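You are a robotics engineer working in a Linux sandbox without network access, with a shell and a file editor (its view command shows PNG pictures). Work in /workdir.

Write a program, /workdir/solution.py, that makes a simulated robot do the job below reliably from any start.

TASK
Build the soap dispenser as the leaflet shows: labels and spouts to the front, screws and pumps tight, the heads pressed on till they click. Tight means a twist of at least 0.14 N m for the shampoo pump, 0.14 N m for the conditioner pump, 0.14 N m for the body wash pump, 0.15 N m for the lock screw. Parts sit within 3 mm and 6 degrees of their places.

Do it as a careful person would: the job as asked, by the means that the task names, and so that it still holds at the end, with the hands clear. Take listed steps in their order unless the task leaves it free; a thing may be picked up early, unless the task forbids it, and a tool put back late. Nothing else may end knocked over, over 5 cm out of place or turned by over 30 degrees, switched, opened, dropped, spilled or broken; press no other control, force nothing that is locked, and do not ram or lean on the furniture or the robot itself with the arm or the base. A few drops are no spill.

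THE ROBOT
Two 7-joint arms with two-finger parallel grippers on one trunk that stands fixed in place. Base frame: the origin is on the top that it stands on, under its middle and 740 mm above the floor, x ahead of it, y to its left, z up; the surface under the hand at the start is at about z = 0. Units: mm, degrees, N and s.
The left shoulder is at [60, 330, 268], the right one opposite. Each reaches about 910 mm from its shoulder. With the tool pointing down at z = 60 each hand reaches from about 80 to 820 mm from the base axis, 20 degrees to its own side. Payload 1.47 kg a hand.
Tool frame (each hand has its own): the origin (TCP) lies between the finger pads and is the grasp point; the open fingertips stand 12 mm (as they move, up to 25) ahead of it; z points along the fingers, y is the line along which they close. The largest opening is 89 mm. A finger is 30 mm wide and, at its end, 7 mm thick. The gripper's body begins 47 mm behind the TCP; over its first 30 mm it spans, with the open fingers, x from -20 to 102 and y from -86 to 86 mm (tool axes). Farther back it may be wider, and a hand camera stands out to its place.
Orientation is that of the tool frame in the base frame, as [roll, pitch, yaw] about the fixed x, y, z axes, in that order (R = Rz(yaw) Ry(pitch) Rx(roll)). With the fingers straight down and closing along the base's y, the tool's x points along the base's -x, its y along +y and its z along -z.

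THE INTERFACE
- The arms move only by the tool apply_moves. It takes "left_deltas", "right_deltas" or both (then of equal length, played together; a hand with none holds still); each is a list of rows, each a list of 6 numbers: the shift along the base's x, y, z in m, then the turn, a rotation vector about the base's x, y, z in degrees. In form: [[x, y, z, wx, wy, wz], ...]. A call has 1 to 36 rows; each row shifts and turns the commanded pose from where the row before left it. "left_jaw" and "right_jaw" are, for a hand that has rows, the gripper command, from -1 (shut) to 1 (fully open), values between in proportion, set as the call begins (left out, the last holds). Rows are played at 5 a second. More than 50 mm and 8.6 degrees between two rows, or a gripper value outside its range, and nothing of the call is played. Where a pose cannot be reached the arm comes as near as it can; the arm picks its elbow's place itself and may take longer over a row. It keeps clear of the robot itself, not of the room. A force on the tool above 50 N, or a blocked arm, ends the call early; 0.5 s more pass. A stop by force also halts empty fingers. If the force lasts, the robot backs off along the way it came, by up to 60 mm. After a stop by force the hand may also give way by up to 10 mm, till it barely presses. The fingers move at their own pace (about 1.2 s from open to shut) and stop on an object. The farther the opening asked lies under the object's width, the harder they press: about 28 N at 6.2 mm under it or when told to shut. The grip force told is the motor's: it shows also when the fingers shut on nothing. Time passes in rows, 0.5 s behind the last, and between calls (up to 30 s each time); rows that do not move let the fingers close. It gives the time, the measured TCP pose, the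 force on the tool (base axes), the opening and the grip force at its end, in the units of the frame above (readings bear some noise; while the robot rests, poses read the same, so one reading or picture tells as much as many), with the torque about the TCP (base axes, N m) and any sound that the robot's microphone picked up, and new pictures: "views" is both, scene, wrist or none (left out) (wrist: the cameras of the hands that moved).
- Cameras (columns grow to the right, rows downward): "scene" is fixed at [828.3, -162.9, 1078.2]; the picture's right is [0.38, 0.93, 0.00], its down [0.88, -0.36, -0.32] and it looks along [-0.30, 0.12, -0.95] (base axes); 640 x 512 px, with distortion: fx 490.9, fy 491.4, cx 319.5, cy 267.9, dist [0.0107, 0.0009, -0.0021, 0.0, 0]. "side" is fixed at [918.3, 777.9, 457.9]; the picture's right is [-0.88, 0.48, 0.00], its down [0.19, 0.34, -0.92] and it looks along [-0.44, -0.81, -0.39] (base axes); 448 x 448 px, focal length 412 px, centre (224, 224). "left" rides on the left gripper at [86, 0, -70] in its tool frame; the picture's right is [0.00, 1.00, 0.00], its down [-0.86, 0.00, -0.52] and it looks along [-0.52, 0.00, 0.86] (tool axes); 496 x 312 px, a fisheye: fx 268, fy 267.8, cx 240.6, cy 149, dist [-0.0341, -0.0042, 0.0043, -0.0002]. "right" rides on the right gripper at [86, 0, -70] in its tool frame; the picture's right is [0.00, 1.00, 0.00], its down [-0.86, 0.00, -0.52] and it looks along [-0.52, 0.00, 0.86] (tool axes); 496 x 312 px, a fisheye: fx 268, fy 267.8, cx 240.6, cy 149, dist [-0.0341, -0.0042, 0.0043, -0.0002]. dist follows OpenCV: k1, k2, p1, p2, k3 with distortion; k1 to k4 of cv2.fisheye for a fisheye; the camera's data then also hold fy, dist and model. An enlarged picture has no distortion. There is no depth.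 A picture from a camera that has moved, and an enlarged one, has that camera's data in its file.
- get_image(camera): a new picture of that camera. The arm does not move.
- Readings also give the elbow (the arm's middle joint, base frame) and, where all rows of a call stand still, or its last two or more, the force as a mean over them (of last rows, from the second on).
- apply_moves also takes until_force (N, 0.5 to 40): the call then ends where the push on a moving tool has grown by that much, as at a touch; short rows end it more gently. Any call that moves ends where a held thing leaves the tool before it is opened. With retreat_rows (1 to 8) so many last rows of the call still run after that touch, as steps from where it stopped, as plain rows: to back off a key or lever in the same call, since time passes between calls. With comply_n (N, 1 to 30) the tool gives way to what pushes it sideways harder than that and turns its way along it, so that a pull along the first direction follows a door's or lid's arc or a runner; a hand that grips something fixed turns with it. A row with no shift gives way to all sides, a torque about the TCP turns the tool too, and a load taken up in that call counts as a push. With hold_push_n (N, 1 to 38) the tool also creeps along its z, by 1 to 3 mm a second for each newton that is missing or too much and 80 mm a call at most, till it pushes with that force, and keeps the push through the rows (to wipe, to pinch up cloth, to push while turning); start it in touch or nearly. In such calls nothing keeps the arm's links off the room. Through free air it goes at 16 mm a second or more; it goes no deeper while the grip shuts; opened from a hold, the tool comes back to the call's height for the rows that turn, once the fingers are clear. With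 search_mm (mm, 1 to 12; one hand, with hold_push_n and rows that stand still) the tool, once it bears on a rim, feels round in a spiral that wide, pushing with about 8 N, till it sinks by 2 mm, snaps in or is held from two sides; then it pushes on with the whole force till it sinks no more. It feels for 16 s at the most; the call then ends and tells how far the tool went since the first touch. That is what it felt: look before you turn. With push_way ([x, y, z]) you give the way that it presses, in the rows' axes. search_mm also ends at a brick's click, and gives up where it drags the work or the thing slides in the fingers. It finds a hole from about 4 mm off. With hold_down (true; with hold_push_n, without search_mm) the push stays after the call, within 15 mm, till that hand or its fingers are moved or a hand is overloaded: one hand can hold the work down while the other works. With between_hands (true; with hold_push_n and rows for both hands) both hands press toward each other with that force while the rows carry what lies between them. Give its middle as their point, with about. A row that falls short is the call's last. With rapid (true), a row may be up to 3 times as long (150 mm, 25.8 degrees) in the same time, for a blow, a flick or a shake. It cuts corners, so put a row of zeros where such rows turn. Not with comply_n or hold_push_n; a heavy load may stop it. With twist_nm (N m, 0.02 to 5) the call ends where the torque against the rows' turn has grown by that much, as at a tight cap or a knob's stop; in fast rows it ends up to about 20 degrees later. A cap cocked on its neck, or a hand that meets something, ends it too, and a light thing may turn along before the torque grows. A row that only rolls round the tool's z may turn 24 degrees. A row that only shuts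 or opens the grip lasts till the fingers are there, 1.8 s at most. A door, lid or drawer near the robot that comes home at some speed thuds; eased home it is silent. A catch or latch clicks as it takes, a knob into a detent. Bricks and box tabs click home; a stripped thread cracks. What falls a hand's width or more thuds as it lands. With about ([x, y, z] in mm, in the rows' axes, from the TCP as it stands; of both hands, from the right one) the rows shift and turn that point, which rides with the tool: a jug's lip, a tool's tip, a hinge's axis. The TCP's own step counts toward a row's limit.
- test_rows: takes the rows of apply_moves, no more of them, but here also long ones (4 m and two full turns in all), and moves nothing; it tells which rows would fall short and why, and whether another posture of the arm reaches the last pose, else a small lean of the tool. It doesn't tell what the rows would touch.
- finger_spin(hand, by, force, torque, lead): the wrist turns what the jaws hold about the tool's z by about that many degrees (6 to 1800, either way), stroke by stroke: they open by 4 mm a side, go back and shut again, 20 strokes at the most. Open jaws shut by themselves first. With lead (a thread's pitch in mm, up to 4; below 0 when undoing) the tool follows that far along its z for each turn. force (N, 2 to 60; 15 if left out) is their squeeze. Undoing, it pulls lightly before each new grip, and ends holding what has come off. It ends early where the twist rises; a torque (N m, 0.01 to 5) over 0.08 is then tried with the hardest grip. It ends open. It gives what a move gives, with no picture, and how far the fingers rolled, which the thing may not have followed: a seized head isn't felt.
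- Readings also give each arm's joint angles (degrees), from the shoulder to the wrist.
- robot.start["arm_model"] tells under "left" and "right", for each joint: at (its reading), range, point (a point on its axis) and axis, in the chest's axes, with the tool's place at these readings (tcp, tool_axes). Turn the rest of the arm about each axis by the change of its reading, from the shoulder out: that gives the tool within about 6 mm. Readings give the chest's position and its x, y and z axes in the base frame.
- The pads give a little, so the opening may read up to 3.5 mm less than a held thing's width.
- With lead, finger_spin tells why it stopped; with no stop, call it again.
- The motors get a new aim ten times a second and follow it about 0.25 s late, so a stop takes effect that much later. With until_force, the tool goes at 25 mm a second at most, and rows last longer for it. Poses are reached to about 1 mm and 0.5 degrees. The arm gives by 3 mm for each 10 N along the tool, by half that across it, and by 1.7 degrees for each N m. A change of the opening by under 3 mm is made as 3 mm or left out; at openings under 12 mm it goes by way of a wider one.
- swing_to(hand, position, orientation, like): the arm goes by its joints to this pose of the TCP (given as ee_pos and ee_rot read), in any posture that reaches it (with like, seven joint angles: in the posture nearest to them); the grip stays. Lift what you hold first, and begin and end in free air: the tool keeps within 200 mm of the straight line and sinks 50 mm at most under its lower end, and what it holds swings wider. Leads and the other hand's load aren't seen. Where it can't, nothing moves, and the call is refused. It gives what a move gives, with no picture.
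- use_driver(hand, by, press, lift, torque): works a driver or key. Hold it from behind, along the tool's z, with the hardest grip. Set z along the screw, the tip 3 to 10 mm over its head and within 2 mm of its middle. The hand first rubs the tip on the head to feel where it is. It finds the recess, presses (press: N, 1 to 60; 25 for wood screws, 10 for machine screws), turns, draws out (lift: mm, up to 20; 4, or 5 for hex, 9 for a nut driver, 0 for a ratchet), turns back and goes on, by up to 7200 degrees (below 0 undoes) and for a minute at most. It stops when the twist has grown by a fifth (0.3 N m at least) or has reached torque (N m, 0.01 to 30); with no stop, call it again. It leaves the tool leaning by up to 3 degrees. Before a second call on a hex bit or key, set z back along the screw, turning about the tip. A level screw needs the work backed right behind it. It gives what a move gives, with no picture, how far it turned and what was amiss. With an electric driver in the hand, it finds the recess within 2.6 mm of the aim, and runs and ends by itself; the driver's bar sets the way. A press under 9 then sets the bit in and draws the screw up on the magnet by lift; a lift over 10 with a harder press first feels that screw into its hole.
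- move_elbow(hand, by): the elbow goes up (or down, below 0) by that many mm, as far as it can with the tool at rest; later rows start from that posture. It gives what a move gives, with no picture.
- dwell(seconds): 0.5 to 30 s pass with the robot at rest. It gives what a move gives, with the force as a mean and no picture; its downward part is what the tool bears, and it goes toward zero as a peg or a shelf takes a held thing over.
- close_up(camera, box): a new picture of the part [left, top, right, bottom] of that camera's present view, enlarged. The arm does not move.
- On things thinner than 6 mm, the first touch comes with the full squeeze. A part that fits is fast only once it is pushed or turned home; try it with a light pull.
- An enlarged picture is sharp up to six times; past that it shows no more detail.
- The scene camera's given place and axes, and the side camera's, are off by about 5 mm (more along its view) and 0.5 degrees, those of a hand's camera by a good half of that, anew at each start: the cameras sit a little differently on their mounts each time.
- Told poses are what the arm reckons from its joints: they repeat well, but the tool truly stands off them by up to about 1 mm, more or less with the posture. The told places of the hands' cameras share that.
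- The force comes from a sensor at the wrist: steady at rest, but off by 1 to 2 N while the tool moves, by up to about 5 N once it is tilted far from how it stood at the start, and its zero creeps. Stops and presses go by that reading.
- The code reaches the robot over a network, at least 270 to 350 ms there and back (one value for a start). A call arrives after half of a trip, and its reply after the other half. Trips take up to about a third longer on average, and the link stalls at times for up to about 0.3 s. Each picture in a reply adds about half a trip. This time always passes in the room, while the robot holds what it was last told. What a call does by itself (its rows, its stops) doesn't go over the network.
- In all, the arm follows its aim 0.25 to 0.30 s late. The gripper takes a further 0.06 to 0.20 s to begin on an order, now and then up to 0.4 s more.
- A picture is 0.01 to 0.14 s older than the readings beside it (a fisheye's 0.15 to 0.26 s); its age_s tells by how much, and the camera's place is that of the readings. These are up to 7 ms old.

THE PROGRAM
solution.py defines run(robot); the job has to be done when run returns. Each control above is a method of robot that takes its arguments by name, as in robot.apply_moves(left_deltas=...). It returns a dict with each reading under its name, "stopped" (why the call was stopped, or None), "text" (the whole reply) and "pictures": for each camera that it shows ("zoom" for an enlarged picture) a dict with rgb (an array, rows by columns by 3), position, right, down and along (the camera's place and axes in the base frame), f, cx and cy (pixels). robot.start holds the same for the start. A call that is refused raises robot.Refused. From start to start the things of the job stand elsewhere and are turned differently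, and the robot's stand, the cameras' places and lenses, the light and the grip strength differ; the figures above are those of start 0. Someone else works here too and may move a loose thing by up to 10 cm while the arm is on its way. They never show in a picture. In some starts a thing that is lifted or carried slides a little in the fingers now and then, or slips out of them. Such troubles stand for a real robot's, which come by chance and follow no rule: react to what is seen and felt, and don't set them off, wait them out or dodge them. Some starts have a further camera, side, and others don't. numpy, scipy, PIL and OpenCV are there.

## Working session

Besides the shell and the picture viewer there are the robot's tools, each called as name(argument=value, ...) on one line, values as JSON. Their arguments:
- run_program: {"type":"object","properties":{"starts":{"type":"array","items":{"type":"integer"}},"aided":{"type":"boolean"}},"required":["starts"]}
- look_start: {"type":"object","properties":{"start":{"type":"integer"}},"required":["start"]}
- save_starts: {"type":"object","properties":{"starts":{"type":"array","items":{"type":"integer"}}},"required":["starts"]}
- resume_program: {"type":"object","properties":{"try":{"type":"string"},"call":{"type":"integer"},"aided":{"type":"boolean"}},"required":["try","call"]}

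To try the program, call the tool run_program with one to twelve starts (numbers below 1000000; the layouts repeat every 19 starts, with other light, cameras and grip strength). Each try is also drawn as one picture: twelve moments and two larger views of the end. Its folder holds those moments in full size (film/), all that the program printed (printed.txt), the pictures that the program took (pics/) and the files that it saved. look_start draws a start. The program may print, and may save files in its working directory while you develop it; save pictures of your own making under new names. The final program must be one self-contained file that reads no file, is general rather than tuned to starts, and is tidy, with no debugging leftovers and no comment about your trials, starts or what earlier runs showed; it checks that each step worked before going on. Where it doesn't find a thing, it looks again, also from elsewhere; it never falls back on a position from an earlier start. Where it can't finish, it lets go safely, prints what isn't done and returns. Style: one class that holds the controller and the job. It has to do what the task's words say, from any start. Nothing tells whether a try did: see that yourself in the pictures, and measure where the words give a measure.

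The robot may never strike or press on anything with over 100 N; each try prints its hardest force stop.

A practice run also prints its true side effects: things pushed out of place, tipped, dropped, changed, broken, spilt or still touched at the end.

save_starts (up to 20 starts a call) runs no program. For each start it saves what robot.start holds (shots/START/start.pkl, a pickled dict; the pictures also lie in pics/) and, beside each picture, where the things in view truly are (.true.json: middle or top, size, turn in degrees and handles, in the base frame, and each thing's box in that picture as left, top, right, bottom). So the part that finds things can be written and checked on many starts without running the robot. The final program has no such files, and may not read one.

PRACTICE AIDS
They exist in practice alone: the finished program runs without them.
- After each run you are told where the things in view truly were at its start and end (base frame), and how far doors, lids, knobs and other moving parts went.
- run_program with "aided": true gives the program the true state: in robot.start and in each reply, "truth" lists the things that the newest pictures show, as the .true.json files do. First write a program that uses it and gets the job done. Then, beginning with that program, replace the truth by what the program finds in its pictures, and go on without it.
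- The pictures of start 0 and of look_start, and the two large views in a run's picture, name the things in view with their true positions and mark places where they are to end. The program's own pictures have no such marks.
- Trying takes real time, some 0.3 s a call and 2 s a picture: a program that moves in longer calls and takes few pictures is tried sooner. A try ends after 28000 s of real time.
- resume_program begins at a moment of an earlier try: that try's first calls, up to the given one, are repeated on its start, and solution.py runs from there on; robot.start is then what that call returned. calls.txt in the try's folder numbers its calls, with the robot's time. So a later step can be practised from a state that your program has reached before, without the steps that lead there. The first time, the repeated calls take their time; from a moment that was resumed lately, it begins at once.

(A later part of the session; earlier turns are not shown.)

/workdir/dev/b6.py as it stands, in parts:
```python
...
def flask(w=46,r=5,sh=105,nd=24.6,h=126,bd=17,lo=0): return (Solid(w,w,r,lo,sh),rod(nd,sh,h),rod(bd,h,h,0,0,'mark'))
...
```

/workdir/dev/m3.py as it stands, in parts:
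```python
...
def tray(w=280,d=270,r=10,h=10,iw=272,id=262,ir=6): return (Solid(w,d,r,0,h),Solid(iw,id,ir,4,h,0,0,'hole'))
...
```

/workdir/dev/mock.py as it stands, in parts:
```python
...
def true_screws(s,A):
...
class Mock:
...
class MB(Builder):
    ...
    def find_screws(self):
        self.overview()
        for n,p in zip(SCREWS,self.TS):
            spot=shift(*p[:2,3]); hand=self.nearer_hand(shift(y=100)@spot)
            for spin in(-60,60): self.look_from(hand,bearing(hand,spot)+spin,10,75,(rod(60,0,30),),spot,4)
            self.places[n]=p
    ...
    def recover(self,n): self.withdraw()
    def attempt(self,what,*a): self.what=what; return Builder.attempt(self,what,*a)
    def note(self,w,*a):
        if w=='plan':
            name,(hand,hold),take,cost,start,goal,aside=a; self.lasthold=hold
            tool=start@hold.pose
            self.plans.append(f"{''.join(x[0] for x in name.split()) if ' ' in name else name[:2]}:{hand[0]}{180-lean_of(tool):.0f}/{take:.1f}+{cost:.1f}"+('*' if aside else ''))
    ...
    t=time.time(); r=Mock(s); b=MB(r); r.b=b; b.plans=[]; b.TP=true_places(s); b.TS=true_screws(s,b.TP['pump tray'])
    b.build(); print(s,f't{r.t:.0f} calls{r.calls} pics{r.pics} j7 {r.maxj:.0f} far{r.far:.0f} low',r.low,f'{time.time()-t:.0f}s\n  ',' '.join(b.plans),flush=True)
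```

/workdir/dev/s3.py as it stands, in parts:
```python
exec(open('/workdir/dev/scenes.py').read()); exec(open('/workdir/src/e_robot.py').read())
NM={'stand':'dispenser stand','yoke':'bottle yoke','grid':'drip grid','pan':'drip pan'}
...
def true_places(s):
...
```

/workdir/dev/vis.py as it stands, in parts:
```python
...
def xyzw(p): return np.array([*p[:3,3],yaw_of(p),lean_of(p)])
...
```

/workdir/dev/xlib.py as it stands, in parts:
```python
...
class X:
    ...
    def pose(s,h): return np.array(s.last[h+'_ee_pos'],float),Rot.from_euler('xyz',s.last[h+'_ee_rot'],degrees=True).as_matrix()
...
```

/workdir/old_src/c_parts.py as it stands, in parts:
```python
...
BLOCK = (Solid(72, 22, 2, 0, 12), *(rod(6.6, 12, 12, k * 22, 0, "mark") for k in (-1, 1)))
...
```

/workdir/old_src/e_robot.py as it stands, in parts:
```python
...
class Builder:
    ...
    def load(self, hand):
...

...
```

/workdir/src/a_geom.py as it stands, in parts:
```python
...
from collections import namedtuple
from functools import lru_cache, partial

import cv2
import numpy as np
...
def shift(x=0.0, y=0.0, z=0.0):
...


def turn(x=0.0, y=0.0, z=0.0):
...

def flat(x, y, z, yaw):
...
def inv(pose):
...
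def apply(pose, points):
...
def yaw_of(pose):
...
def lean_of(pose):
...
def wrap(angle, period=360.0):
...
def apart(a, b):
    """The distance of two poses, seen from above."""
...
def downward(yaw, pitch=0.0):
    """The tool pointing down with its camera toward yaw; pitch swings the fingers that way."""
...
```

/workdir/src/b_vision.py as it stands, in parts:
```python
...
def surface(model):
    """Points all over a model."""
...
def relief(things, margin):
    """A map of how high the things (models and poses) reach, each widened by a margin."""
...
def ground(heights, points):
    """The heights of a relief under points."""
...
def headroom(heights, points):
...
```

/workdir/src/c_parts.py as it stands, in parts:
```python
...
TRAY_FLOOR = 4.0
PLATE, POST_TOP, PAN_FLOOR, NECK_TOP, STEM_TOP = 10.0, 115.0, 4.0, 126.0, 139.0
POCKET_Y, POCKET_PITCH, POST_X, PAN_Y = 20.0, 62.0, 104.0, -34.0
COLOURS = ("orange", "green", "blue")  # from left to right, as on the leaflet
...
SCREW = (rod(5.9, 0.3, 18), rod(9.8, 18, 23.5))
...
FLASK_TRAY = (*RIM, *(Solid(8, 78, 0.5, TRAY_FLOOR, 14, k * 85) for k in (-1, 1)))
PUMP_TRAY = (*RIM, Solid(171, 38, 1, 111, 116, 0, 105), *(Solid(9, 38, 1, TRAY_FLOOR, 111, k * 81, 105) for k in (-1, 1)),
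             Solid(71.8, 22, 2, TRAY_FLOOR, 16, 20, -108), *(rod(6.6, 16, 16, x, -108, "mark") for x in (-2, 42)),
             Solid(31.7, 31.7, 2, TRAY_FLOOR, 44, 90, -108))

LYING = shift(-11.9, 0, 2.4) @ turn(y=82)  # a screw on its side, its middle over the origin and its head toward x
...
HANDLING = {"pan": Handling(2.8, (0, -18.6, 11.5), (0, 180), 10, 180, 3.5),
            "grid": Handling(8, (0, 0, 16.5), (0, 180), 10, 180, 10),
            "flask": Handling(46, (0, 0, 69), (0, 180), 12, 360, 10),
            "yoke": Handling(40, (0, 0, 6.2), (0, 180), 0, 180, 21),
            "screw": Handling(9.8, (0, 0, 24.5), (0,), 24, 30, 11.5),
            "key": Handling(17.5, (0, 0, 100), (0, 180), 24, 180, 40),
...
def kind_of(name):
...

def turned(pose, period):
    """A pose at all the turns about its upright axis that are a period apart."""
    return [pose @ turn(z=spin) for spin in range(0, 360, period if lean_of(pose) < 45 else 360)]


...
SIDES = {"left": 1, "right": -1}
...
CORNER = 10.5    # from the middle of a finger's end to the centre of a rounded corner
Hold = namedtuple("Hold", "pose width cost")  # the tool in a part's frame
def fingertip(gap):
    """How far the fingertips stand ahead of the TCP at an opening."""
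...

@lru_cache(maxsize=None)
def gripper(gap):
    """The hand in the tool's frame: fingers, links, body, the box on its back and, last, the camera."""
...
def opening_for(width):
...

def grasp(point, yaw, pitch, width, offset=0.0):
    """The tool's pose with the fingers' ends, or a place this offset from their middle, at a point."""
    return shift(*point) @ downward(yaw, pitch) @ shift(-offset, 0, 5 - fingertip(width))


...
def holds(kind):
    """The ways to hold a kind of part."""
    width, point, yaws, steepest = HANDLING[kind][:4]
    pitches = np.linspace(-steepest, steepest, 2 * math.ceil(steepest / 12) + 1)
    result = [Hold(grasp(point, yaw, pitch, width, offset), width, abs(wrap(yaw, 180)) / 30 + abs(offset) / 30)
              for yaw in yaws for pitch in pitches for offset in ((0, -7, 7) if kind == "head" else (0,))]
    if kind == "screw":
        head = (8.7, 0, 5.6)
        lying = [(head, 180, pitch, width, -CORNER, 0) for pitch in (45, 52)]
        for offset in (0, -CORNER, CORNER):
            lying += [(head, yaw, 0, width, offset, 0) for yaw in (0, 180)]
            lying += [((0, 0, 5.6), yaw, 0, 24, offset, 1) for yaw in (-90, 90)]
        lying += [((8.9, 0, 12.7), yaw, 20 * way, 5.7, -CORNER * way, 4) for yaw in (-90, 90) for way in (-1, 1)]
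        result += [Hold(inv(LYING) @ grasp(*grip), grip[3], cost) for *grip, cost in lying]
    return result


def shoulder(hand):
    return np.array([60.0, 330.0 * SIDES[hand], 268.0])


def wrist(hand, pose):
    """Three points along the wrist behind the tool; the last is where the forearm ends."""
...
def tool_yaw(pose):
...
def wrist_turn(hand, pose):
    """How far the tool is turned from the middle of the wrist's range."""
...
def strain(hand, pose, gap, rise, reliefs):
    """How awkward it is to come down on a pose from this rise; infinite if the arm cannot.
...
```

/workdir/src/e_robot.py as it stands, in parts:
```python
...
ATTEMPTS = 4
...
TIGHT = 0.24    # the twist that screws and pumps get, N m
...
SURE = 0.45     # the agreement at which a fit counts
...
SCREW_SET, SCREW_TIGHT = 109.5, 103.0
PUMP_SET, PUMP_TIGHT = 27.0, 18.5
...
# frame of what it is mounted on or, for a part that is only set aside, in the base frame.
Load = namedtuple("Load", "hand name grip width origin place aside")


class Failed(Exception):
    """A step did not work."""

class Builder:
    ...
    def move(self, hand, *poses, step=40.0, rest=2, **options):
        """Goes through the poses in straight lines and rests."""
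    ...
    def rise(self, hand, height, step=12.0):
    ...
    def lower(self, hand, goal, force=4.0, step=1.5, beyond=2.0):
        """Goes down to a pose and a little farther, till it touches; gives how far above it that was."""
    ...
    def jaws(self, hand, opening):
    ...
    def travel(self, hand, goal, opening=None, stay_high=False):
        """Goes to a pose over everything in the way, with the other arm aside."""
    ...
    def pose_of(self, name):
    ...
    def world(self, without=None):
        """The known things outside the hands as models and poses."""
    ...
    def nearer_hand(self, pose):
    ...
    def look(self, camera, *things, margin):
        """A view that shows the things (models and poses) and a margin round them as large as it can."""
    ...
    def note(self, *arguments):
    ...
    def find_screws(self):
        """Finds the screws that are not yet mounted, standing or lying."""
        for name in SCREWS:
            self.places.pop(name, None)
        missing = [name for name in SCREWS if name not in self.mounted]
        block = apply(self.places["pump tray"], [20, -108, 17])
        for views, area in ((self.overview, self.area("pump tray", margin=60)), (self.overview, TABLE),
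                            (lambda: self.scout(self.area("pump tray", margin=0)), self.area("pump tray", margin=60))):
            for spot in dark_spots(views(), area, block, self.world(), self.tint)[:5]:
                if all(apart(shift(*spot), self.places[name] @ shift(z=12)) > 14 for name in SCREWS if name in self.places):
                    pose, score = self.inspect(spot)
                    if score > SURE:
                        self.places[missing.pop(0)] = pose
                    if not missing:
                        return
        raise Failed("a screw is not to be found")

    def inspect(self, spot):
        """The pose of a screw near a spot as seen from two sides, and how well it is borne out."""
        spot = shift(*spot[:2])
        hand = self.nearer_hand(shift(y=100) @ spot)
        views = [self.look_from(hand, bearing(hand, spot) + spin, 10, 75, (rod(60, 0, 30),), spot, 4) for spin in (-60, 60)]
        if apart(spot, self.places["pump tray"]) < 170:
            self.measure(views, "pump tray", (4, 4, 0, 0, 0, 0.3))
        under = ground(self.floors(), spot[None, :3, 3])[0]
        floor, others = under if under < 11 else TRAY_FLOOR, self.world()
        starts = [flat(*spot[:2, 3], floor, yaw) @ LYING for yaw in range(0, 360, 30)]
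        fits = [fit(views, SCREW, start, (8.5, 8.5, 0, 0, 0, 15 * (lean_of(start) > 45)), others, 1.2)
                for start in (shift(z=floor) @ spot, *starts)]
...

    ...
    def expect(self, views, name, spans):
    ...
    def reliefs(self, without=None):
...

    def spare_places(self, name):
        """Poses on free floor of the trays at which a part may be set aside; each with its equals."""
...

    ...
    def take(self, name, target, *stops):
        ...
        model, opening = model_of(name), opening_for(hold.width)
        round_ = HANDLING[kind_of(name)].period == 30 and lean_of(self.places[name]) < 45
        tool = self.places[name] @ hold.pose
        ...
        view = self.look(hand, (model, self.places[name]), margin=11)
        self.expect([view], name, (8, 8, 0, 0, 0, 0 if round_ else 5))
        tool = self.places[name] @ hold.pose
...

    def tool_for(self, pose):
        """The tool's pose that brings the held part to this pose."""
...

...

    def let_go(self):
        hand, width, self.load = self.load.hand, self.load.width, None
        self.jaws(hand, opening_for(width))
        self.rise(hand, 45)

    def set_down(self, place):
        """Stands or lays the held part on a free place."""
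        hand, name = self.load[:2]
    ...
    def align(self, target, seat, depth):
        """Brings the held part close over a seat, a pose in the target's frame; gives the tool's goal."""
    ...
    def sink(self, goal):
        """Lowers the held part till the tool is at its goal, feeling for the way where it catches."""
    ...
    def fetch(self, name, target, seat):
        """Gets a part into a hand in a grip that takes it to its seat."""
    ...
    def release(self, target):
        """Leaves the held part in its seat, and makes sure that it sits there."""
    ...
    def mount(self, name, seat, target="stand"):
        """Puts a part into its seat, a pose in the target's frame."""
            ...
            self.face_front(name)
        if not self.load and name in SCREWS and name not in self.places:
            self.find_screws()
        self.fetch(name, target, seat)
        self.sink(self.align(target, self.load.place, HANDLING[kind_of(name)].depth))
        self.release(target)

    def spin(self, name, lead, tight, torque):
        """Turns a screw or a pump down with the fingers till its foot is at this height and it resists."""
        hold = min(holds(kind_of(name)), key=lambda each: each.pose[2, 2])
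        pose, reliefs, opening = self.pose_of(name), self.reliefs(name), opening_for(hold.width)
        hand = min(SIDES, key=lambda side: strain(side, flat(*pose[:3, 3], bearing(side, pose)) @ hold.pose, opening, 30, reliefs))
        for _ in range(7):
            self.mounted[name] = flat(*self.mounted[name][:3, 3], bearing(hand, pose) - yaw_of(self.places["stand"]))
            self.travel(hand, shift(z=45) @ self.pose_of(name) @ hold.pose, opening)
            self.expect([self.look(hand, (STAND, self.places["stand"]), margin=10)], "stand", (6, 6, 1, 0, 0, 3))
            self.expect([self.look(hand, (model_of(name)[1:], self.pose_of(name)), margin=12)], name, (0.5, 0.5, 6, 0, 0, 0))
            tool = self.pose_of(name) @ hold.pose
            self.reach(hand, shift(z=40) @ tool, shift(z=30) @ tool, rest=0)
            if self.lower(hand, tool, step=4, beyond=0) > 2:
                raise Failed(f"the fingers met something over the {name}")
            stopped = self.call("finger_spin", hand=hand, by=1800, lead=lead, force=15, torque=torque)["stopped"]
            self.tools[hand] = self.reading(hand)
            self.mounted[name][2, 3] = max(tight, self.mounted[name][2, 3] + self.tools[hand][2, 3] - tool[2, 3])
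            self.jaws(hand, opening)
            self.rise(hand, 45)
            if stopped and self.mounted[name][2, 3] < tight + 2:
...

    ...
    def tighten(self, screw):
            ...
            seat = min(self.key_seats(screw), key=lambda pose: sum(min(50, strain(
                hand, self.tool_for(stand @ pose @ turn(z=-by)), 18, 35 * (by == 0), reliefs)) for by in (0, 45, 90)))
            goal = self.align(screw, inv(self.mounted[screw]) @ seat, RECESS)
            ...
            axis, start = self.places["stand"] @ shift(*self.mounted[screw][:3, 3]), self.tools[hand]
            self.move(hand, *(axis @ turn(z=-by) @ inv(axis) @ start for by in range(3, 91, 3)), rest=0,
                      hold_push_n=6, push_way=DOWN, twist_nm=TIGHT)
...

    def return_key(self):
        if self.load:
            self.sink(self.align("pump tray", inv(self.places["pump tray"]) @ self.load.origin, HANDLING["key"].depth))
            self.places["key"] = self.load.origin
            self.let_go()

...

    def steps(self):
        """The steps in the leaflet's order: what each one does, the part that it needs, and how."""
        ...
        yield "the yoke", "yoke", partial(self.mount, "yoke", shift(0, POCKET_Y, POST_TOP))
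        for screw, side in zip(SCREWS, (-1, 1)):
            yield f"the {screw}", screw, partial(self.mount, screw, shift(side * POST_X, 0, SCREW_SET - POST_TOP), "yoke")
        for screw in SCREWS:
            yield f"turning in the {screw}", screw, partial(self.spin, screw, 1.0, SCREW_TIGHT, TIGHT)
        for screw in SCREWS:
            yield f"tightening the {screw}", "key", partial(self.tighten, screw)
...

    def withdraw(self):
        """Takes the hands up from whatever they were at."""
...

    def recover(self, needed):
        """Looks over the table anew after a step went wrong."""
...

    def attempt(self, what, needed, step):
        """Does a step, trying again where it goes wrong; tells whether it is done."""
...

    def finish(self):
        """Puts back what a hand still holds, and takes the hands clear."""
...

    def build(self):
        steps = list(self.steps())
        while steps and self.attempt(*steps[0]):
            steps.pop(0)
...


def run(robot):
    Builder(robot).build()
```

```bash
cd /workdir && cat > /tmp/h9.py <<'E'
exec(open('/workdir/dev/mock.py').read().split("if __name__=='__main__':\n  for s in map")[0])
s=9; r=Mock(s); b=MB(r); r.b=b; b.places=true_places(s); A=b.places['pump tray']
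for n in list(b.places):
    if n.endswith((' pump','flask','grid','pan','yoke')): del b.places[n]
for c in COLOURS: print(c,xyzw(inv(A)@b.places[c+' head']),xyzw(b.places[c+' head']))
n='green head'; R=b.reliefs(n)
for h in holds('head'):
    p=b.places[n]@h.pose; gp=surface(gripper(32)); P=apply(p,gp); t=headroom(R[0],P); w=headroom(R[1],P)[gp[:,2]<-30]
    if abs(h.pose[0,3])<4.5: print(round(tool_yaw(h.pose)),round(180-lean_of(p)),'wound',round(wrist_turn('left',p)),t.min().round(1),gp[t.argmin()].round(),w.min().round(1),headroom(R[2],wrist('left',p)).min().round())
E
OMP_NUM_THREADS=1 python3 /tmp/h9.py
```

```text
orange [ 35.75  29.47   4.   -89.56   0.  ] [510.52 386.08   4.     3.     0.  ]
green [-84.35  29.83   4.   -89.56   0.  ] [515.52 266.08   4.     3.     0.  ]
blue [-46.09  21.12   4.   -31.56   0.  ] [522.52 304.69   4.    61.     0.  ]
0 10 wound 11 -5.8 [ 15. -29.  16.] 42.9 173.0
0 10 wound 11 -4.6 [ 16. -27.  16.] 44.1 174.0
0 0 wound 11 -3.1 [-57.  -2. -80.] -3.1 164.0
0 10 wound 11 -14.5 [-57.  -2. -80.] -14.5 104.0
0 10 wound 11 -13.3 [-57.  -2. -80.] -13.3 105.0
-15 10 wound -4 -3.4 [  2. -30.  16.] 44.4 173.0
-15 10 wound -4 -3.6 [ 10. -30.  16.] 44.5 174.0
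-15 0 wound -4 -3.1 [-57.  14. -80.] -3.1 164.0
-15 10 wound -4 -14.5 [-57.  18. -80.] -14.5 104.0
-15 10 wound -4 -13.3 [-57.  18. -80.] -13.3 105.0
15 10 wound 26 -5.8 [ 16. -27.  16.] 42.9 172.0
15 10 wound 26 -4.6 [ 16. -27.  16.] 44.1 173.0
15 0 wound 26 -3.1 [-57. -18. -80.] -3.1 164.0
15 10 wound 26 -14.5 [-57. -20. -80.] -19.9 104.0
15 10 wound 26 -13.3 [-57. -18. -80.] -13.3 105.0
180 10 wound -169 -32.3 [ 80.  14. -66.] -33.2 104.0
180 10 wound -169 -32.0 [ 85.   9. -66.] -33.3 105.0
180 0 wound -169 -17.1 [ 93.  14. -66.] -17.1 164.0
180 10 wound -169 -5.8 [-15.  29.  16.] -4.8 173.0
180 10 wound -169 -4.6 [-16.  27.  16.] -3.6 174.0
165 10 wound 176 -33.2 [ 85.   9. -66.] -34.5 104.0
165 10 wound 176 -33.3 [ 93.  14. -66.] -34.0 105.0
165 0 wound 176 -17.1 [101.  14. -66.] -17.1 164.0
165 10 wound 176 -4.8 [ 78.  12. -66.] -4.8 173.0
165 10 wound 176 -3.6 [ 78.  12. -66.] -3.6 174.0
195 10 wound -154 -11.2 [ 38.  14. -80.] -19.9 104.0
195 10 wound -154 -10.0 [ 38.  38. -80.] -10.0 105.0
195 0 wound -154 -3.0 [-10.  30.  16.] 46.0 164.0
195 10 wound -154 -5.8 [-16.  27.  16.] -4.8 172.0
195 10 wound -154 -4.6 [-16.  27.  16.] -3.6 173.0
```

```bash
cd /workdir && python3 - <<'E'
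s=open('src/c_parts.py').read()
old=s[s.index('    if kind == "screw":\n        head = (8.7'):s.index('def shoulder(')]
new='''    if kind == "screw":
        # A lying screw is pinched with the fingers' lower corners: across its head or from end to end.
        corners = [(0, 0)] + [(way * pitch, -way) for pitch in (0, 12, 24) for way in (-1, 1)]
        lying = [((8.7, 0, 5.6), 180, pitch, width, -CORNER, 0) for pitch in (45, 52)]
        lying += [((8.7, 0, 5.6), yaw, pitch, width, CORNER * side, 0) for yaw in (0, 180) for pitch, side in corners]
        lying += [((0, 0, 5.6), yaw, pitch, 24, (CORNER + 2) * side, 1) for yaw in (-90, 90) for pitch, side in corners]
        result += [Hold(inv(LYING) @ grasp(*grip), grip[3], cost) for *grip, cost in lying]
    return result


'''
s=s.replace(old,new)
s=s.replace('''PUMP_TRAY = (''','''BLOCK, HOLDER = (20, -108), (90, -108)  # where a tray holds the screws and the key
PUMP_TRAY = (''').replace("TRAY_FLOOR, 16, 20, -108)","TRAY_FLOOR, 16, *BLOCK)").replace("TRAY_FLOOR, 44, 90, -108)","TRAY_FLOOR, 44, *HOLDER)")
s=s.replace('''def turned(pose, period):''','''def upright(pose):
    return lean_of(pose) < 45


def turned(pose, period):''').replace("period if lean_of(pose) < 45 else 360","period if upright(pose) else 360")
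open('src/c_parts.py','w').write(s)

s=open('src/e_robot.py').read()
s=s.replace("[20, -108, 17]","[*BLOCK, 17]").replace("(lean_of(start) > 45)","(not upright(start))").replace("lean_of(self.places[name]) < 45","upright(self.places[name])")
s=s.replace('''Load = namedtuple("Load", "hand name grip width origin place aside")
''','''Load = namedtuple("Load", "hand name grip width origin place aside")

# The steps of one stage may be done in any order.
Step = namedtuple("Step", "stage what part action")
''')
s=s.replace('''    def spare_places(self, name):''','''    def ease(self, name, pose, reliefs):
        """The least strain with which a part at this pose can be gripped."""
        options = [(hand, hold) for hand in SIDES for hold in holds(kind_of(name))]
        return self.strains(name, options, turned(pose, HANDLING[kind_of(name)].period), reliefs)[0].min()

    def hemmed_in(self, name):
        return name in self.places and self.ease(name, self.places[name], self.reliefs(name)) == np.inf

    def spare_places(self, name):''')
s=s.replace('''    def tool_for(self, pose):''','''    def shove(self, name):
        """Pushes a lying screw along its length with one finger, to where it can be gripped."""
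        reliefs, pose, options = self.reliefs(name), self.places[name], []
        for frame in turned(pose @ inv(LYING), 180):
            for distance in (15, 25, 35, 50):
                push = shift(*distance * frame[:3, 0])
                if ground(reliefs[0], apply(frame, [[x, 0, 0] for x in range(distance + 12)])).max() > frame[2, 3] + 1:
                    break
                ease = self.ease(name, push @ push @ pose, reliefs) < np.inf or distance > 30
                cost = self.ease(name, push @ pose, reliefs) + distance / 25 + 2 * (not ease)
                for hand, gap, side, way, pitch in product(SIDES, (14, 28, 44), (-1, 1), (-1, 1), (0, 15, 30)):
                    start, end = (frame @ grasp((x, side * (gap + 7) / 2, 8.4), 90 - 90 * way, -way * pitch, gap, way * CORNER)
                                  for x in (-21, distance - 17))
                    strains = sum(strain(hand, tool, gap, 30, reliefs) for tool in (start, end))
                    options.append((cost + strains, hand, gap, start, end, push))
        cost, hand, gap, start, end, push = min(options, key=lambda option: option[0], default=[np.inf] * 6)
        self.note("shove", cost, hand, gap, start, end)
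        if cost == np.inf:
            raise Failed(f"there is no way to free the {name}")
        self.travel(hand, shift(z=35) @ start, gap)
        if self.lower(hand, start, 3, step=3, beyond=0) < 3:
            self.move(hand, shift(z=self.tools[hand][2, 3] - start[2, 3]) @ end, step=3, until_force=8)
        self.rise(hand, 30)
        pose, score = self.inspect(apply(push @ self.places.pop(name), [0, 0, 12]))
        if score < SURE:
            raise Failed(f"the {name} did not go where it was pushed")
        self.places[name] = pose

    def tool_for(self, pose):''')
old=s[s.index('        if not self.load and name in SCREWS and name not in self.places:'):s.index('    def spin(self')]
new='''        self.fetch(name, target, seat)
        self.sink(self.align(target, self.load.place, HANDLING[kind_of(name)].depth))
        self.release(target)

    def set_screw(self, name):
        """Puts a screw into the free post that is farther from the screws' tray."""
        if not self.load and name not in self.places:
            self.find_screws()
        seats = [shift(side * POST_X, 0, SCREW_SET - POST_TOP) for side in (-1, 1)]
        seat = max((seat for seat in seats if all(apart(self.mounted["yoke"] @ seat, self.mounted[screw]) > 20
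                                                  for screw in SCREWS if screw in self.mounted)),
                   key=lambda seat: apart(self.pose_of("yoke") @ seat, shift(*shoulder(self.nearer_hand(self.places["pump tray"])))))
        if not upright(self.load.origin if self.load else self.places[name]):
            if self.hemmed_in(name):
                self.shove(name)
            self.fetch(name, "yoke", shift(z=7) @ seat)
            self.sink(self.align("yoke", self.load.place, 4.5))
            self.places[name] = self.pose_of("yoke") @ seat
            hand = self.let_go()
            self.expect([self.look(hand, (SCREW, self.places[name]), margin=12)], name, (2, 2, 7, 0, 0, 0))
        self.mount(name, seat, "yoke")

'''
s=s.replace(old,new)
s=s.replace('''    def let_go(self):
        hand, width, self.load = self.load.hand, self.load.width, None
        self.jaws(hand, opening_for(width))
        self.rise(hand, 45)
''','''    def let_go(self):
        """Opens the hand that holds a part and takes it up; tells which hand that is."""
        hand, width, self.load = self.load.hand, self.load.width, None
        self.jaws(hand, opening_for(width))
        self.rise(hand, 45)
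        return hand
''')
s=s.replace('''        for screw, side in zip(SCREWS, (-1, 1)):
            yield f"the {screw}", screw, partial(self.mount, screw, shift(side * POST_X, 0, SCREW_SET - POST_TOP), "yoke")
''','''        for screw in SCREWS:
            yield f"the {screw}", screw, partial(self.set_screw, screw)
''')
s=s.replace('''                    if not missing:
                        return
''','''                    if not missing:
                        return
''')
s=s.replace('''        for name in SCREWS:
            self.places.pop(name, None)
        missing = [name for name in SCREWS if name not in self.mounted]
''','''        for name in SCREWS:
            self.places.pop(name, None)
        missing, found = [name for name in SCREWS if name not in self.mounted], []
''').replace('''                if all(apart(shift(*spot), self.places[name] @ shift(z=12)) > 14 for name in SCREWS if name in self.places):
                    pose, score = self.inspect(spot)
                    if score > SURE:
                        self.places[missing.pop(0)] = pose
                    if not missing:
                        return
''','''                if all(apart(shift(*spot), pose @ shift(z=12)) > 15 for pose in found):
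                    pose, score = self.inspect(spot)
                    found += [pose] * (score > SURE)
                    self.places.update(zip(missing, sorted(found, key=lean_of)))
                    if len(found) == len(missing):
                        return
''')
s=s.replace("for by in (0, 45, 90)))","for by in (0, 32, 63)))").replace("for by in range(3, 91, 3))","for by in range(3, 64, 3))")
s=s.replace('''            self.sink(self.align("pump tray", inv(self.places["pump tray"]) @ self.load.origin, HANDLING["key"].depth))
            self.places["key"] = self.load.origin
''','''            seat = flat(*HOLDER, TRAY_FLOOR, yaw_of(inv(self.places["pump tray"]) @ self.load.origin))
            self.sink(self.align("pump tray", seat, HANDLING["key"].depth))
            self.places["key"] = self.places["pump tray"] @ seat
''')
old=s[s.index('    def steps(self):'):s.index('    def withdraw(self):')]
new='''    def fit_pump(self, colour):
        """Screws a pump into its flask."""
        name = f"{colour} pump"
        if name not in self.mounted:
            self.mount(name, shift(z=PUMP_SET - PLATE), f"{colour} flask")
        self.spin(name, 3.0, PUMP_TIGHT, TIGHT)

    def steps(self):
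        """The steps in the leaflet's order."""
        yield Step(1, "finding the parts", None, self.survey)
        yield Step(2, "the drip pan", "pan", partial(self.mount, "pan", shift(0, PAN_Y, PLATE)))
        yield Step(3, "the drip grid", "grid", partial(self.mount, "grid", shift(0, PAN_Y, PLATE + PAN_FLOOR)))
        for k, colour in enumerate(COLOURS):
            pocket = shift((k - 1) * POCKET_PITCH, POCKET_Y, PLATE)
            yield Step(4, f"the {colour} flask", f"{colour} flask", partial(self.mount, f"{colour} flask", pocket))
        yield Step(5, "the yoke", "yoke", partial(self.mount, "yoke", shift(0, POCKET_Y, POST_TOP)))
        for screw in SCREWS:
            yield Step(6.1, f"the {screw}", screw, partial(self.set_screw, screw))
        for screw in SCREWS:
            yield Step(6.2, f"turning in the {screw}", screw, partial(self.spin, screw, 1.0, SCREW_TIGHT, TIGHT))
        for screw in SCREWS:
            yield Step(6.3, f"tightening the {screw}", "key", partial(self.tighten, screw))
        yield Step(6.4, "putting the key back", "key", self.return_key)
        for colour in COLOURS:
            yield Step(7, f"the {colour} pump", f"{colour} pump", partial(self.fit_pump, colour))
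        for colour in COLOURS:
            yield Step(8, f"the {colour} head", f"{colour} head", partial(self.press_head, colour))

'''
s=s.replace(old,new)
old=s[s.index('    def attempt(self'):s.index('    def finish(self):')]
new='''    def attempt(self, step):
        """Does a step, trying again where it goes wrong; tells whether it is done."""
        for attempt in range(ATTEMPTS):
            try:
                if attempt:
                    self.recover(step.part)
                step.action()
                return True
            except (Failed, self.robot.Refused) as failure:
                print(f"{step.what}: {failure}")
                self.note("FAILED", step.what, failure)
        return False

'''
s=s.replace(old,new)
old=s[s.index('        while steps and self.attempt(*steps[0]):'):s.index('def run(robot)')]
new='''        while steps:
            step = min((step for step in steps if step.stage == steps[0].stage), key=lambda step: self.hemmed_in(step.part))
            if not self.attempt(step):
                break
            steps.remove(step)
        self.finish()
        print("Not done: " + ", ".join(step.what for step in steps) if steps else "The dispenser is built.")


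'''
s=s.replace(old,new)
open('src/e_robot.py','w').write(s)
s=open('src/a_geom.py').read()
s=s.replace("from functools import lru_cache, partial\n","from functools import lru_cache, partial\nfrom itertools import product\n")
open('src/a_geom.py','w').write(s)
s=open('dev/mock.py').read()
s=s.replace("def attempt(self,what,*a): self.what=what; return Builder.attempt(self,what,*a)","def attempt(self,st): self.what=st.what; return Builder.attempt(self,st)\n    def inspect(self,spot): return self.pushed,1\n    def shove(self,name): self.touching=name; self.pre=self.places[name]; Builder.shove(self,name)")
s=s.replace("for n,p in zip(SCREWS,self.TS):","for n,p in zip(SCREWS,sorted(self.TS,key=lean_of)):")
s=s.replace("        if w=='plan':","""        if w=='shove':
            cost,hand,gap,st,en=a
            if cost<np.inf: d=en[:3,3]-st[:3,3]; d*=1-4/np.linalg.norm(d); self.pushed=shift(*d)@self.pre; self.plans.append(f'SHOVE{hand[0]}{180-lean_of(st):.0f}g{gap}d{np.linalg.norm(d):.0f}/{cost:.1f}')
        if w=='plan':""")
s=s.replace("' '.join(b.plans)","' '.join(b.plans[6:])")
open('dev/mock.py','w').write(s)
E
export OMP_NUM_THREADS=1; (python3 dev/mock.py 2 3 8 9 > /tmp/m1.txt 2>&1 &  python3 dev/mock.py 10 14 15 18 > /tmp/m2.txt 2>&1; wait); cat /tmp/m1.txt /tmp/m2.txt | grep -v "is built" | cut -c1-250
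```

```text
2 t1279 calls299 pics100 j7 138 far623 low (np.float64(-3.4), 'the second screw', 124) 21s
   fs:l12/0.6+0.2 SHOVEl15g44d50/5.6 ss:l0/0.2+27.9* ss:l52/5.4+1.4 ss:r0/0.0+0.0 ke:l0/0.3+0.0 op:l0/0.1+0.0 gp:l0/0.0+0.0 bp:l0/0.0+0.0 oh:l0/0.0+0.2 gh:l0/0.0+0.2 bh:l0/0.0+0.2
the second screw: there is no way to free the second screw
the second screw: there is no way to free the second screw
the second screw: there is no way to free the second screw
the second screw: there is no way to free the second screw
Not done: the second screw, turning in the first screw, turning in the second screw, tightening the first screw, tightening the second screw, putting the key back, the orange pump, the green pump, the blue pump, the orange head, the green head, the b
3 t331 calls116 pics49 j7 157 far583 low (np.float64(-0.5), 'the yoke', 91) 5s
   fs:l12/0.6+0.2
8 t1261 calls297 pics100 j7 142 far594 low (np.float64(-3.4), 'the second screw', 124) 19s
   fs:l12/0.5+0.2 ss:l0/0.4+26.8* ss:l52/4.3+1.4 ss:l0/0.0+0.0 ke:l0/0.2+0.2 op:l0/0.1+0.0 gp:l0/0.0+0.0 bp:l0/0.0+0.0 oh:l0/0.0+0.6 gh:l0/0.0+0.6 bh:l0/0.0+0.6
9 t1236 calls278 pics94 j7 158 far618 low (np.float64(-0.5), 'the yoke', 94) 10s
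   fs:l12/0.5+0.2 ss:l0/0.0+0.0 ke:l12/0.5+0.9 op:l12/0.3+0.2 gp:l0/0.0+0.0 bp:l0/0.0+0.0 oh:l0/0.0+0.9 bh:l0/0.1+0.7 gh:l0/0.0+0.7
10 t1245 calls273 pics94 j7 141 far637 low (np.float64(-0.5), 'the yoke', 91) 11s
   fs:l12/0.8+1.2 ss:l0/0.0+0.0 ke:l24/1.3+2.1 op:l0/0.0+0.4 gp:l12/0.2+0.3 bp:r0/0.0+0.0 oh:l0/0.0+2.3 gh:l10/0.2+1.9 bh:l10/0.2+2.8
the second screw: there is no way to free the second screw
the second screw: there is no way to free the second screw
the second screw: there is no way to free the second screw
the second screw: there is no way to free the second screw
Not done: the second screw, turning in the first screw, turning in the second screw, tightening the first screw, tightening the second screw, putting the key back, the orange pump, the green pump, the blue pump, the orange head, the green head, the b
14 t336 calls117 pics49 j7 139 far522 low (np.float64(-0.5), 'the yoke', 92) 6s
   fs:l0/0.0+0.0
15 t1289 calls301 pics100 j7 141 far640 low (np.float64(-3.4), 'the second screw', 120) 19s
   fs:l12/0.8+1.4 ss:l0/0.2+26.8* ss:r52/4.4+1.4 ss:r0/0.0+0.0 ke:l24/1.2+2.2 op:r12/0.2+0.2 gp:l12/0.2+0.2 bp:l0/0.0+0.0 oh:l10/0.2+3.3 gh:r0/0.1+0.2 bh:l0/0.0+0.2
18 t1286 calls302 pics100 j7 143 far638 low (np.float64(-3.4), 'the second screw', 122) 18s
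   fs:l12/0.8+0.3 SHOVEl15g44d50/5.8 ss:l0/0.6+26.8* ss:r52/4.3+1.4 ss:r0/0.0+0.0 ke:l12/0.5+1.0 op:r12/0.2+0.2 gp:l12/0.2+0.3 bp:r0/0.0+0.1 oh:l0/0.0+0.5 gh:r0/0.0+0.5 bh:r0/0.3+0.5
```

```bash
cd /workdir && cat > /tmp/h9.py <<'E'
exec(open('/workdir/dev/mock.py').read().split("if __name__=='__main__':\n  for s in map")[0])
for s in (3,14):
  r=Mock(s); b=MB(r); r.b=b; b.places=true_places(s); A=b.places['pump tray']
  for n in list(b.places):
    if n.endswith(('flask','grid','pan','yoke')): del b.places[n]
  P=sorted(true_screws(s,A),key=lean_of)[1]; n='second screw'; b.places[n]=P; R=b.reliefs(n); print(xyzw(A),xyzw(P@inv(LYING)))
  for h in holds('screw')[5::3]:
    p=P@h.pose; gp=surface(gripper(opening_for(h.width))); Q=apply(p,gp); t=headroom(R[0],Q); w=headroom(R[1],Q)[gp[:,2]<-30]
    print(h.width,round(180-lean_of(p)),'wound',round(wrist_turn('left',p)),t.min().round(1),gp[t.argmin()].round(),w.min().round(1),headroom(R[2],wrist('left',p)).min().round())
E
OMP_NUM_THREADS=1 python3 /tmp/h9.py
```

```text
[483.98 309.13   0.    88.98   0.  ] [ 643.49  336.28    0.   -151.02    0.  ]
9.8 45 wound 29 -57.5 [  9. -56. -33.] -62.3 24.0
9.8 0 wound -152 -8.3 [ 28.  52. -80.] -41.3 159.0
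9.8 12 wound -151 -52.9 [  9.  56. -33.] -53.4 169.0
9.8 0 wound 29 -55.8 [ -9. -54. -33.] -55.8 102.0
9.8 12 wound 29 -52.9 [ -9. -56. -33.] -53.4 169.0
9.8 24 wound 29 -59.8 [ -9. -54. -33.] -59.8 186.0
24 0 wound 117 -22.3 [ 78.   4. -66.] -22.3 102.0
24 24 wound 119 -59.4 [ 85.  -9. -66.] -62.6 89.0
24 0 wound -63 -10.4 [ 6. 24. 25.] -8.3 102.0
24 12 wound -61 -19.8 [-57.  18. -80.] -19.8 100.0
[425. 265.   0.  90.   0.] [516. 294.   4. 105.   0.]
9.8 45 wound -72 -88.5 [-16. -21.  -8.] -69.1 46.0
9.8 0 wound 110 -11.5 [12. 17. 25.] -37.3 106.0
9.8 12 wound 108 -101.8 [13. 17. 22.] -31.2 202.0
9.8 0 wound -72 -37.3 [-26. -18. -47.] -51.8 106.0
9.8 12 wound -72 -101.8 [-13. -17.  22.] -31.2 202.0
9.8 24 wound -71 -70.3 [-16. -21. -20.] -57.4 92.0
24 0 wound 19 -100.2 [  6. -30.  16.] -51.2 106.0
24 24 wound 20 -68.9 [ 15. -30. -20.] -56.0 93.0
24 0 wound -161 -100.2 [-6. 30. 16.] -51.2 106.0
24 12 wound -160 -41.6 [-26.  38. -47.] -41.6 104.0
```

```bash
cd /workdir && python3 - <<'E'
s=open('src/c_parts.py').read()
old=s[s.index('def grasp('):s.index('@lru_cache(maxsize=None)\ndef holds')]
new='''def grasp(point, yaw, pitch, width, offset=0.0, roll=0.0):
    """The tool's pose with the fingers' ends, or a place this offset from their middle, at a point.

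    Rolled, it stands back as far as its lower finger would sink.
    """
    back = abs(math.tan(math.radians(roll))) * (opening_for(width) / 2 + 5)
    return shift(*point) @ downward(yaw) @ turn(x=roll) @ turn(y=pitch) @ shift(-offset, 0, 5 - back - fingertip(width))


'''
s=s.replace(old,new)
old=s[s.index('        corners = [(0, 0)]'):s.index('def shoulder(')]
new='''        corners = [(0, 0)] + [(way * pitch, -way) for pitch in (0, 12, 24) for way in (-1, 1)]
        lying = [((8.7, 0, 5.6), 180, pitch, width, -CORNER, 0) for pitch in (45, 52)]
        for pitch, side in corners:
            lying += [((8.7, 0, 5.6), yaw, pitch, width, CORNER * side, roll) for yaw in (0, 180) for roll in (0, -9, 9)]
            lying += [((0, 0, 5.6), 90 * way, pitch, 24, (CORNER + 2) * side, 0) for way in (-1, 1)]
            lying += [((0, 0, 4.2), 90 * way, pitch, 24, (CORNER + 2) * side, -14 * way) for way in (-1, 1)]
        result += [Hold(inv(LYING) @ grasp(*grip), grip[3], grip[3] / 20 + abs(grip[5]) / 5) for grip in lying]
    return result


'''
s=s.replace(old,new)
open('src/c_parts.py','w').write(s)
E
cat > /tmp/h9.py <<'E'
exec(open('/workdir/dev/mock.py').read().split("if __name__=='__main__':\n  for s in map")[0])
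for h in holds('screw')[5:17]:
    p=LYING@h.pose; gp=surface(gripper(opening_for(h.width))); Q=apply(p,gp); print(h.width,(-p[:3,2]).round(2),Q[:,2].min().round(1),apply(p,[[0,sg*h.width/2,fingertip(h.width)] for sg in(-1,1)]).round(1).tolist())
for s in (3,14):
  r=Mock(s); b=MB(r); r.b=b; b.places=true_places(s); A=b.places['pump tray']
  for n in list(b.places):
    if n.endswith(('flask','grid','pan','yoke')): del b.places[n]
  P=sorted(true_screws(s,A),key=lean_of)[1]; n='second screw'; b.places[n]=P; R=b.reliefs(n); print(xyzw(A),xyzw(P@inv(LYING))); L=[]
  for h in holds('screw')[5:]:
    p=P@h.pose; gp=surface(gripper(opening_for(h.width))); Q=apply(p,gp); t=headroom(R[0],Q); w=headroom(R[1],Q)[gp[:,2]<-30]
    L.append((min(t.min(),w.min()-4),h.width,(-(LYING@h.pose)[:3,2]).round(2),'wound',round(wrist_turn('left',p)),t.min().round(1),gp[t.argmin()].round(),w.min().round(1),gp[gp[:,2]<-30][w.argmin()].round()))
  for l in sorted(L,key=lambda l:-l[0])[:5]: print(*l[1:])
E
OMP_NUM_THREADS=1 python3 /tmp/h9.py
```

```text
9.8 [ 0.71 -0.    0.71] 0.6 [[-2.3, -4.9, 9.5], [-2.3, 4.9, 9.5]]
9.8 [ 0.79 -0.    0.62] 0.4 [[-1.7, -4.9, 10.8], [-1.7, 4.9, 10.8]]
9.8 [0. 0. 1.] 0.5 [[8.7, 4.9, 0.6], [8.7, -4.9, 0.6]]
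9.8 [-0.    0.16  0.99] 0.3 [[8.7, 4.4, 2.2], [8.7, -5.3, 3.8]]
9.8 [-0.   -0.16  0.99] 0.3 [[8.7, 5.3, 3.8], [8.7, -4.4, 2.2]]
9.8 [ 0. -0.  1.] 0.5 [[8.7, -4.9, 0.6], [8.7, 4.9, 0.6]]
9.8 [-0.   -0.16  0.99] 0.3 [[8.7, -4.4, 2.2], [8.7, 5.3, 3.8]]
9.8 [0.   0.16 0.99] 0.3 [[8.7, -5.3, 3.8], [8.7, 4.4, 2.2]]
24 [0. 0. 1.] 1.1 [[12.0, 0.0, 0.6], [-12.0, -0.0, 0.6]]
24 [-0.  0.  1.] 1.1 [[-12.0, 0.0, 0.6], [12.0, -0.0, 0.6]]
24 [-0.24 -0.    0.97] -0.6 [[11.5, 0.0, 7.6], [-11.8, -0.0, 1.8]]
24 [-0.24  0.    0.97] -0.6 [[-11.8, 0.0, 1.8], [11.5, -0.0, 7.6]]
[483.98 309.13   0.    88.98   0.  ] [ 643.49  336.28    0.   -151.02    0.  ]
9.8 [0.   0.16 0.99] wound 29 0.3 [10. 17. 25.] 51.4 [  7.  56. -33.]
9.8 [-0.    0.16  0.99] wound -151 0.3 [-10. -17.  25.] 51.4 [ -7. -56. -33.]
24 [-0.22  0.41  0.89] wound 118 -0.5 [-12.  24.  25.] 42.7 [ -9.  63. -33.]
24 [-0.22  0.41  0.89] wound -62 -0.5 [ 12. -24.  25.] 42.7 [  9. -63. -33.]
24 [-0.24  0.21  0.95] wound 117 -0.5 [-12.  24.  25.] 45.7 [ -9.  63. -33.]
[425. 265.   0.  90.   0.] [516. 294.   4. 105.   0.]
24 [-0.22  0.41  0.89] wound 20 -12.5 [-12.  24.  25.] 42.7 [ -9.  63. -33.]
24 [-0.22  0.41  0.89] wound -160 -12.5 [ 12. -24.  25.] 27.0 [112. -14. -66.]
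24 [-0.24 -0.    0.97] wound 21 -12.6 [12. 24. 25.] 40.4 [  8.  38. -33.]
24 [-0.24  0.    0.97] wound -159 -12.6 [-12. -24.  25.] 40.7 [-13. -36. -33.]
9.8 [-0.    0.16  0.99] wound 110 -7.5 [-10.  10.  25.] -31.1 [ 26.  30. -47.]
```

```bash
cd /workdir && python3 - <<'E'
s=open('src/c_parts.py').read()
old=s[s.index('            lying += [((0, 0, 5.6), 90 * way'):s.index('        result += [Hold(inv(LYING)')]
new='''            lying += [((0, 0, 5.5), 90 * way + askew, pitch, 24, (CORNER + 2) * side, roll * way)
                      for way in (-1, 1) for askew in (0, -14, 14) for roll in (0, -9)]
'''
s=s.replace(old,new).replace("grip[3] / 20 + abs(grip[5]) / 5)","grip[3] / 20 + (abs(grip[5]) + abs(wrap(grip[1], 90))) / 5)")
open('src/c_parts.py','w').write(s)
s=open('src/e_robot.py').read()
s=s.replace("(8, 8, 0, 0, 0, 0 if round_ else 5))","(8, 8, 0, 0, 0, 0 if round_ else 18 if name in SCREWS else 5))")
open('src/e_robot.py','w').write(s)
E
cat > dev/mc.py <<'E'
exec(open('/workdir/dev/mock.py').read().split("if __name__=='__main__':\n  for s in map")[0])
rng=np.random.default_rng(int(sys.argv[1])); res=[]
while len(res)<40:
  s=int(rng.integers(19)); r=Mock(s); b=MB(r); r.b=b; b.places=true_places(s); A=b.places['pump tray']
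  for n in list(b.places):
    if n.endswith(('flask','grid','pan','yoke')): del b.places[n]
  x=rng.choice([-2,42])+rng.normal()*16; y=-108+rng.normal()*22; fl=4 if y>-130 else 0
  P=A@flat(x,y,fl,rng.uniform(0,360))@LYING; n='second screw'
  if (ground(relief(b.world(),0),apply(P,surface(SCREW)))>fl+.5).any(): continue
  b.places[n]=P; b.plans=[]; b.pre=P; k='grip'; t=time.time()
  if b.hemmed_in(n):
    class Stop(Exception): pass
    def tr(*a): raise Stop
    b.travel=tr
    try: b.shove(n)
    except Stop: k='shove'
    except Failed: k='NONE'
  res.append(k)
  if k!='grip': print(k,round(x),round(y),round(yaw_of(inv(A)@P)),b.plans,f'{time.time()-t:.0f}s')
print({k:res.count(k) for k in set(res)})
E
export OMP_NUM_THREADS=1; (python3 dev/mock.py 2 3 14 18 > /tmp/m1.txt 2>&1 &  python3 dev/mc.py 1 > /tmp/m2.txt 2>&1; wait); cat /tmp/m1.txt /tmp/m2.txt | grep -v "is built" | cut -c1-150
```

```text
2 t1280 calls299 pics100 j7 138 far623 low (np.float64(-3.5), 'the second screw', 124) 39s
   fs:l12/0.6+0.2 SHOVEl15g44d50/5.6 ss:l0/0.2+28.6* ss:l52/5.4+1.9 ss:r0/0.0+0.0 ke:l0/0.3+0.0 op:l0/0.1+0.0 gp:l0/0.0+0.0 bp:l0/0.0+0.0 oh:l0/0.0+0.
3 t1242 calls293 pics100 j7 157 far583 low (np.float64(-3.7), 'the second screw', 121) 36s
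   fs:l12/0.6+0.2 ss:l9/0.2+28.7* ss:l52/4.3+1.9 ss:l0/0.0+0.0 ke:l0/0.3+0.0 op:l0/0.1+0.0 gp:l0/0.0+0.0 bp:l0/0.0+0.0 oh:l0/0.0+0.3 gh:l0/0.0+0.3 bh:
the second screw: there is no way to free the second screw
the second screw: there is no way to free the second screw
the second screw: there is no way to free the second screw
the second screw: there is no way to free the second screw
Not done: the second screw, turning in the first screw, turning in the second screw, tightening the first screw, tightening the second screw, putting 
14 t336 calls117 pics49 j7 139 far522 low (np.float64(-0.5), 'the yoke', 92) 6s
   fs:l0/0.0+0.0
18 t1286 calls302 pics100 j7 143 far638 low (np.float64(-3.5), 'the second screw', 122) 35s
   fs:l12/0.8+0.3 SHOVEl15g44d50/5.5 ss:l0/0.6+27.5* ss:r52/4.3+1.9 ss:r0/0.0+0.0 ke:l12/0.5+1.0 op:r12/0.2+0.2 gp:l12/0.2+0.3 bp:r0/0.0+0.1 oh:l0/0.0
NONE 38 -80 -7 [] 2s
NONE 46 -81 -38 [] 1s
NONE 53 -86 158 [] 1s
NONE 43 -82 73 [] 1s
NONE -24 -120 144 [] 1s
NONE 7 -155 113 [] 1s
NONE 42 -86 34 [] 1s
NONE 41 -83 -64 [] 1s
NONE -51 -116 -83 [] 1s
NONE 4 -143 -158 [] 1s
{'NONE': 10, 'grip': 30}
```

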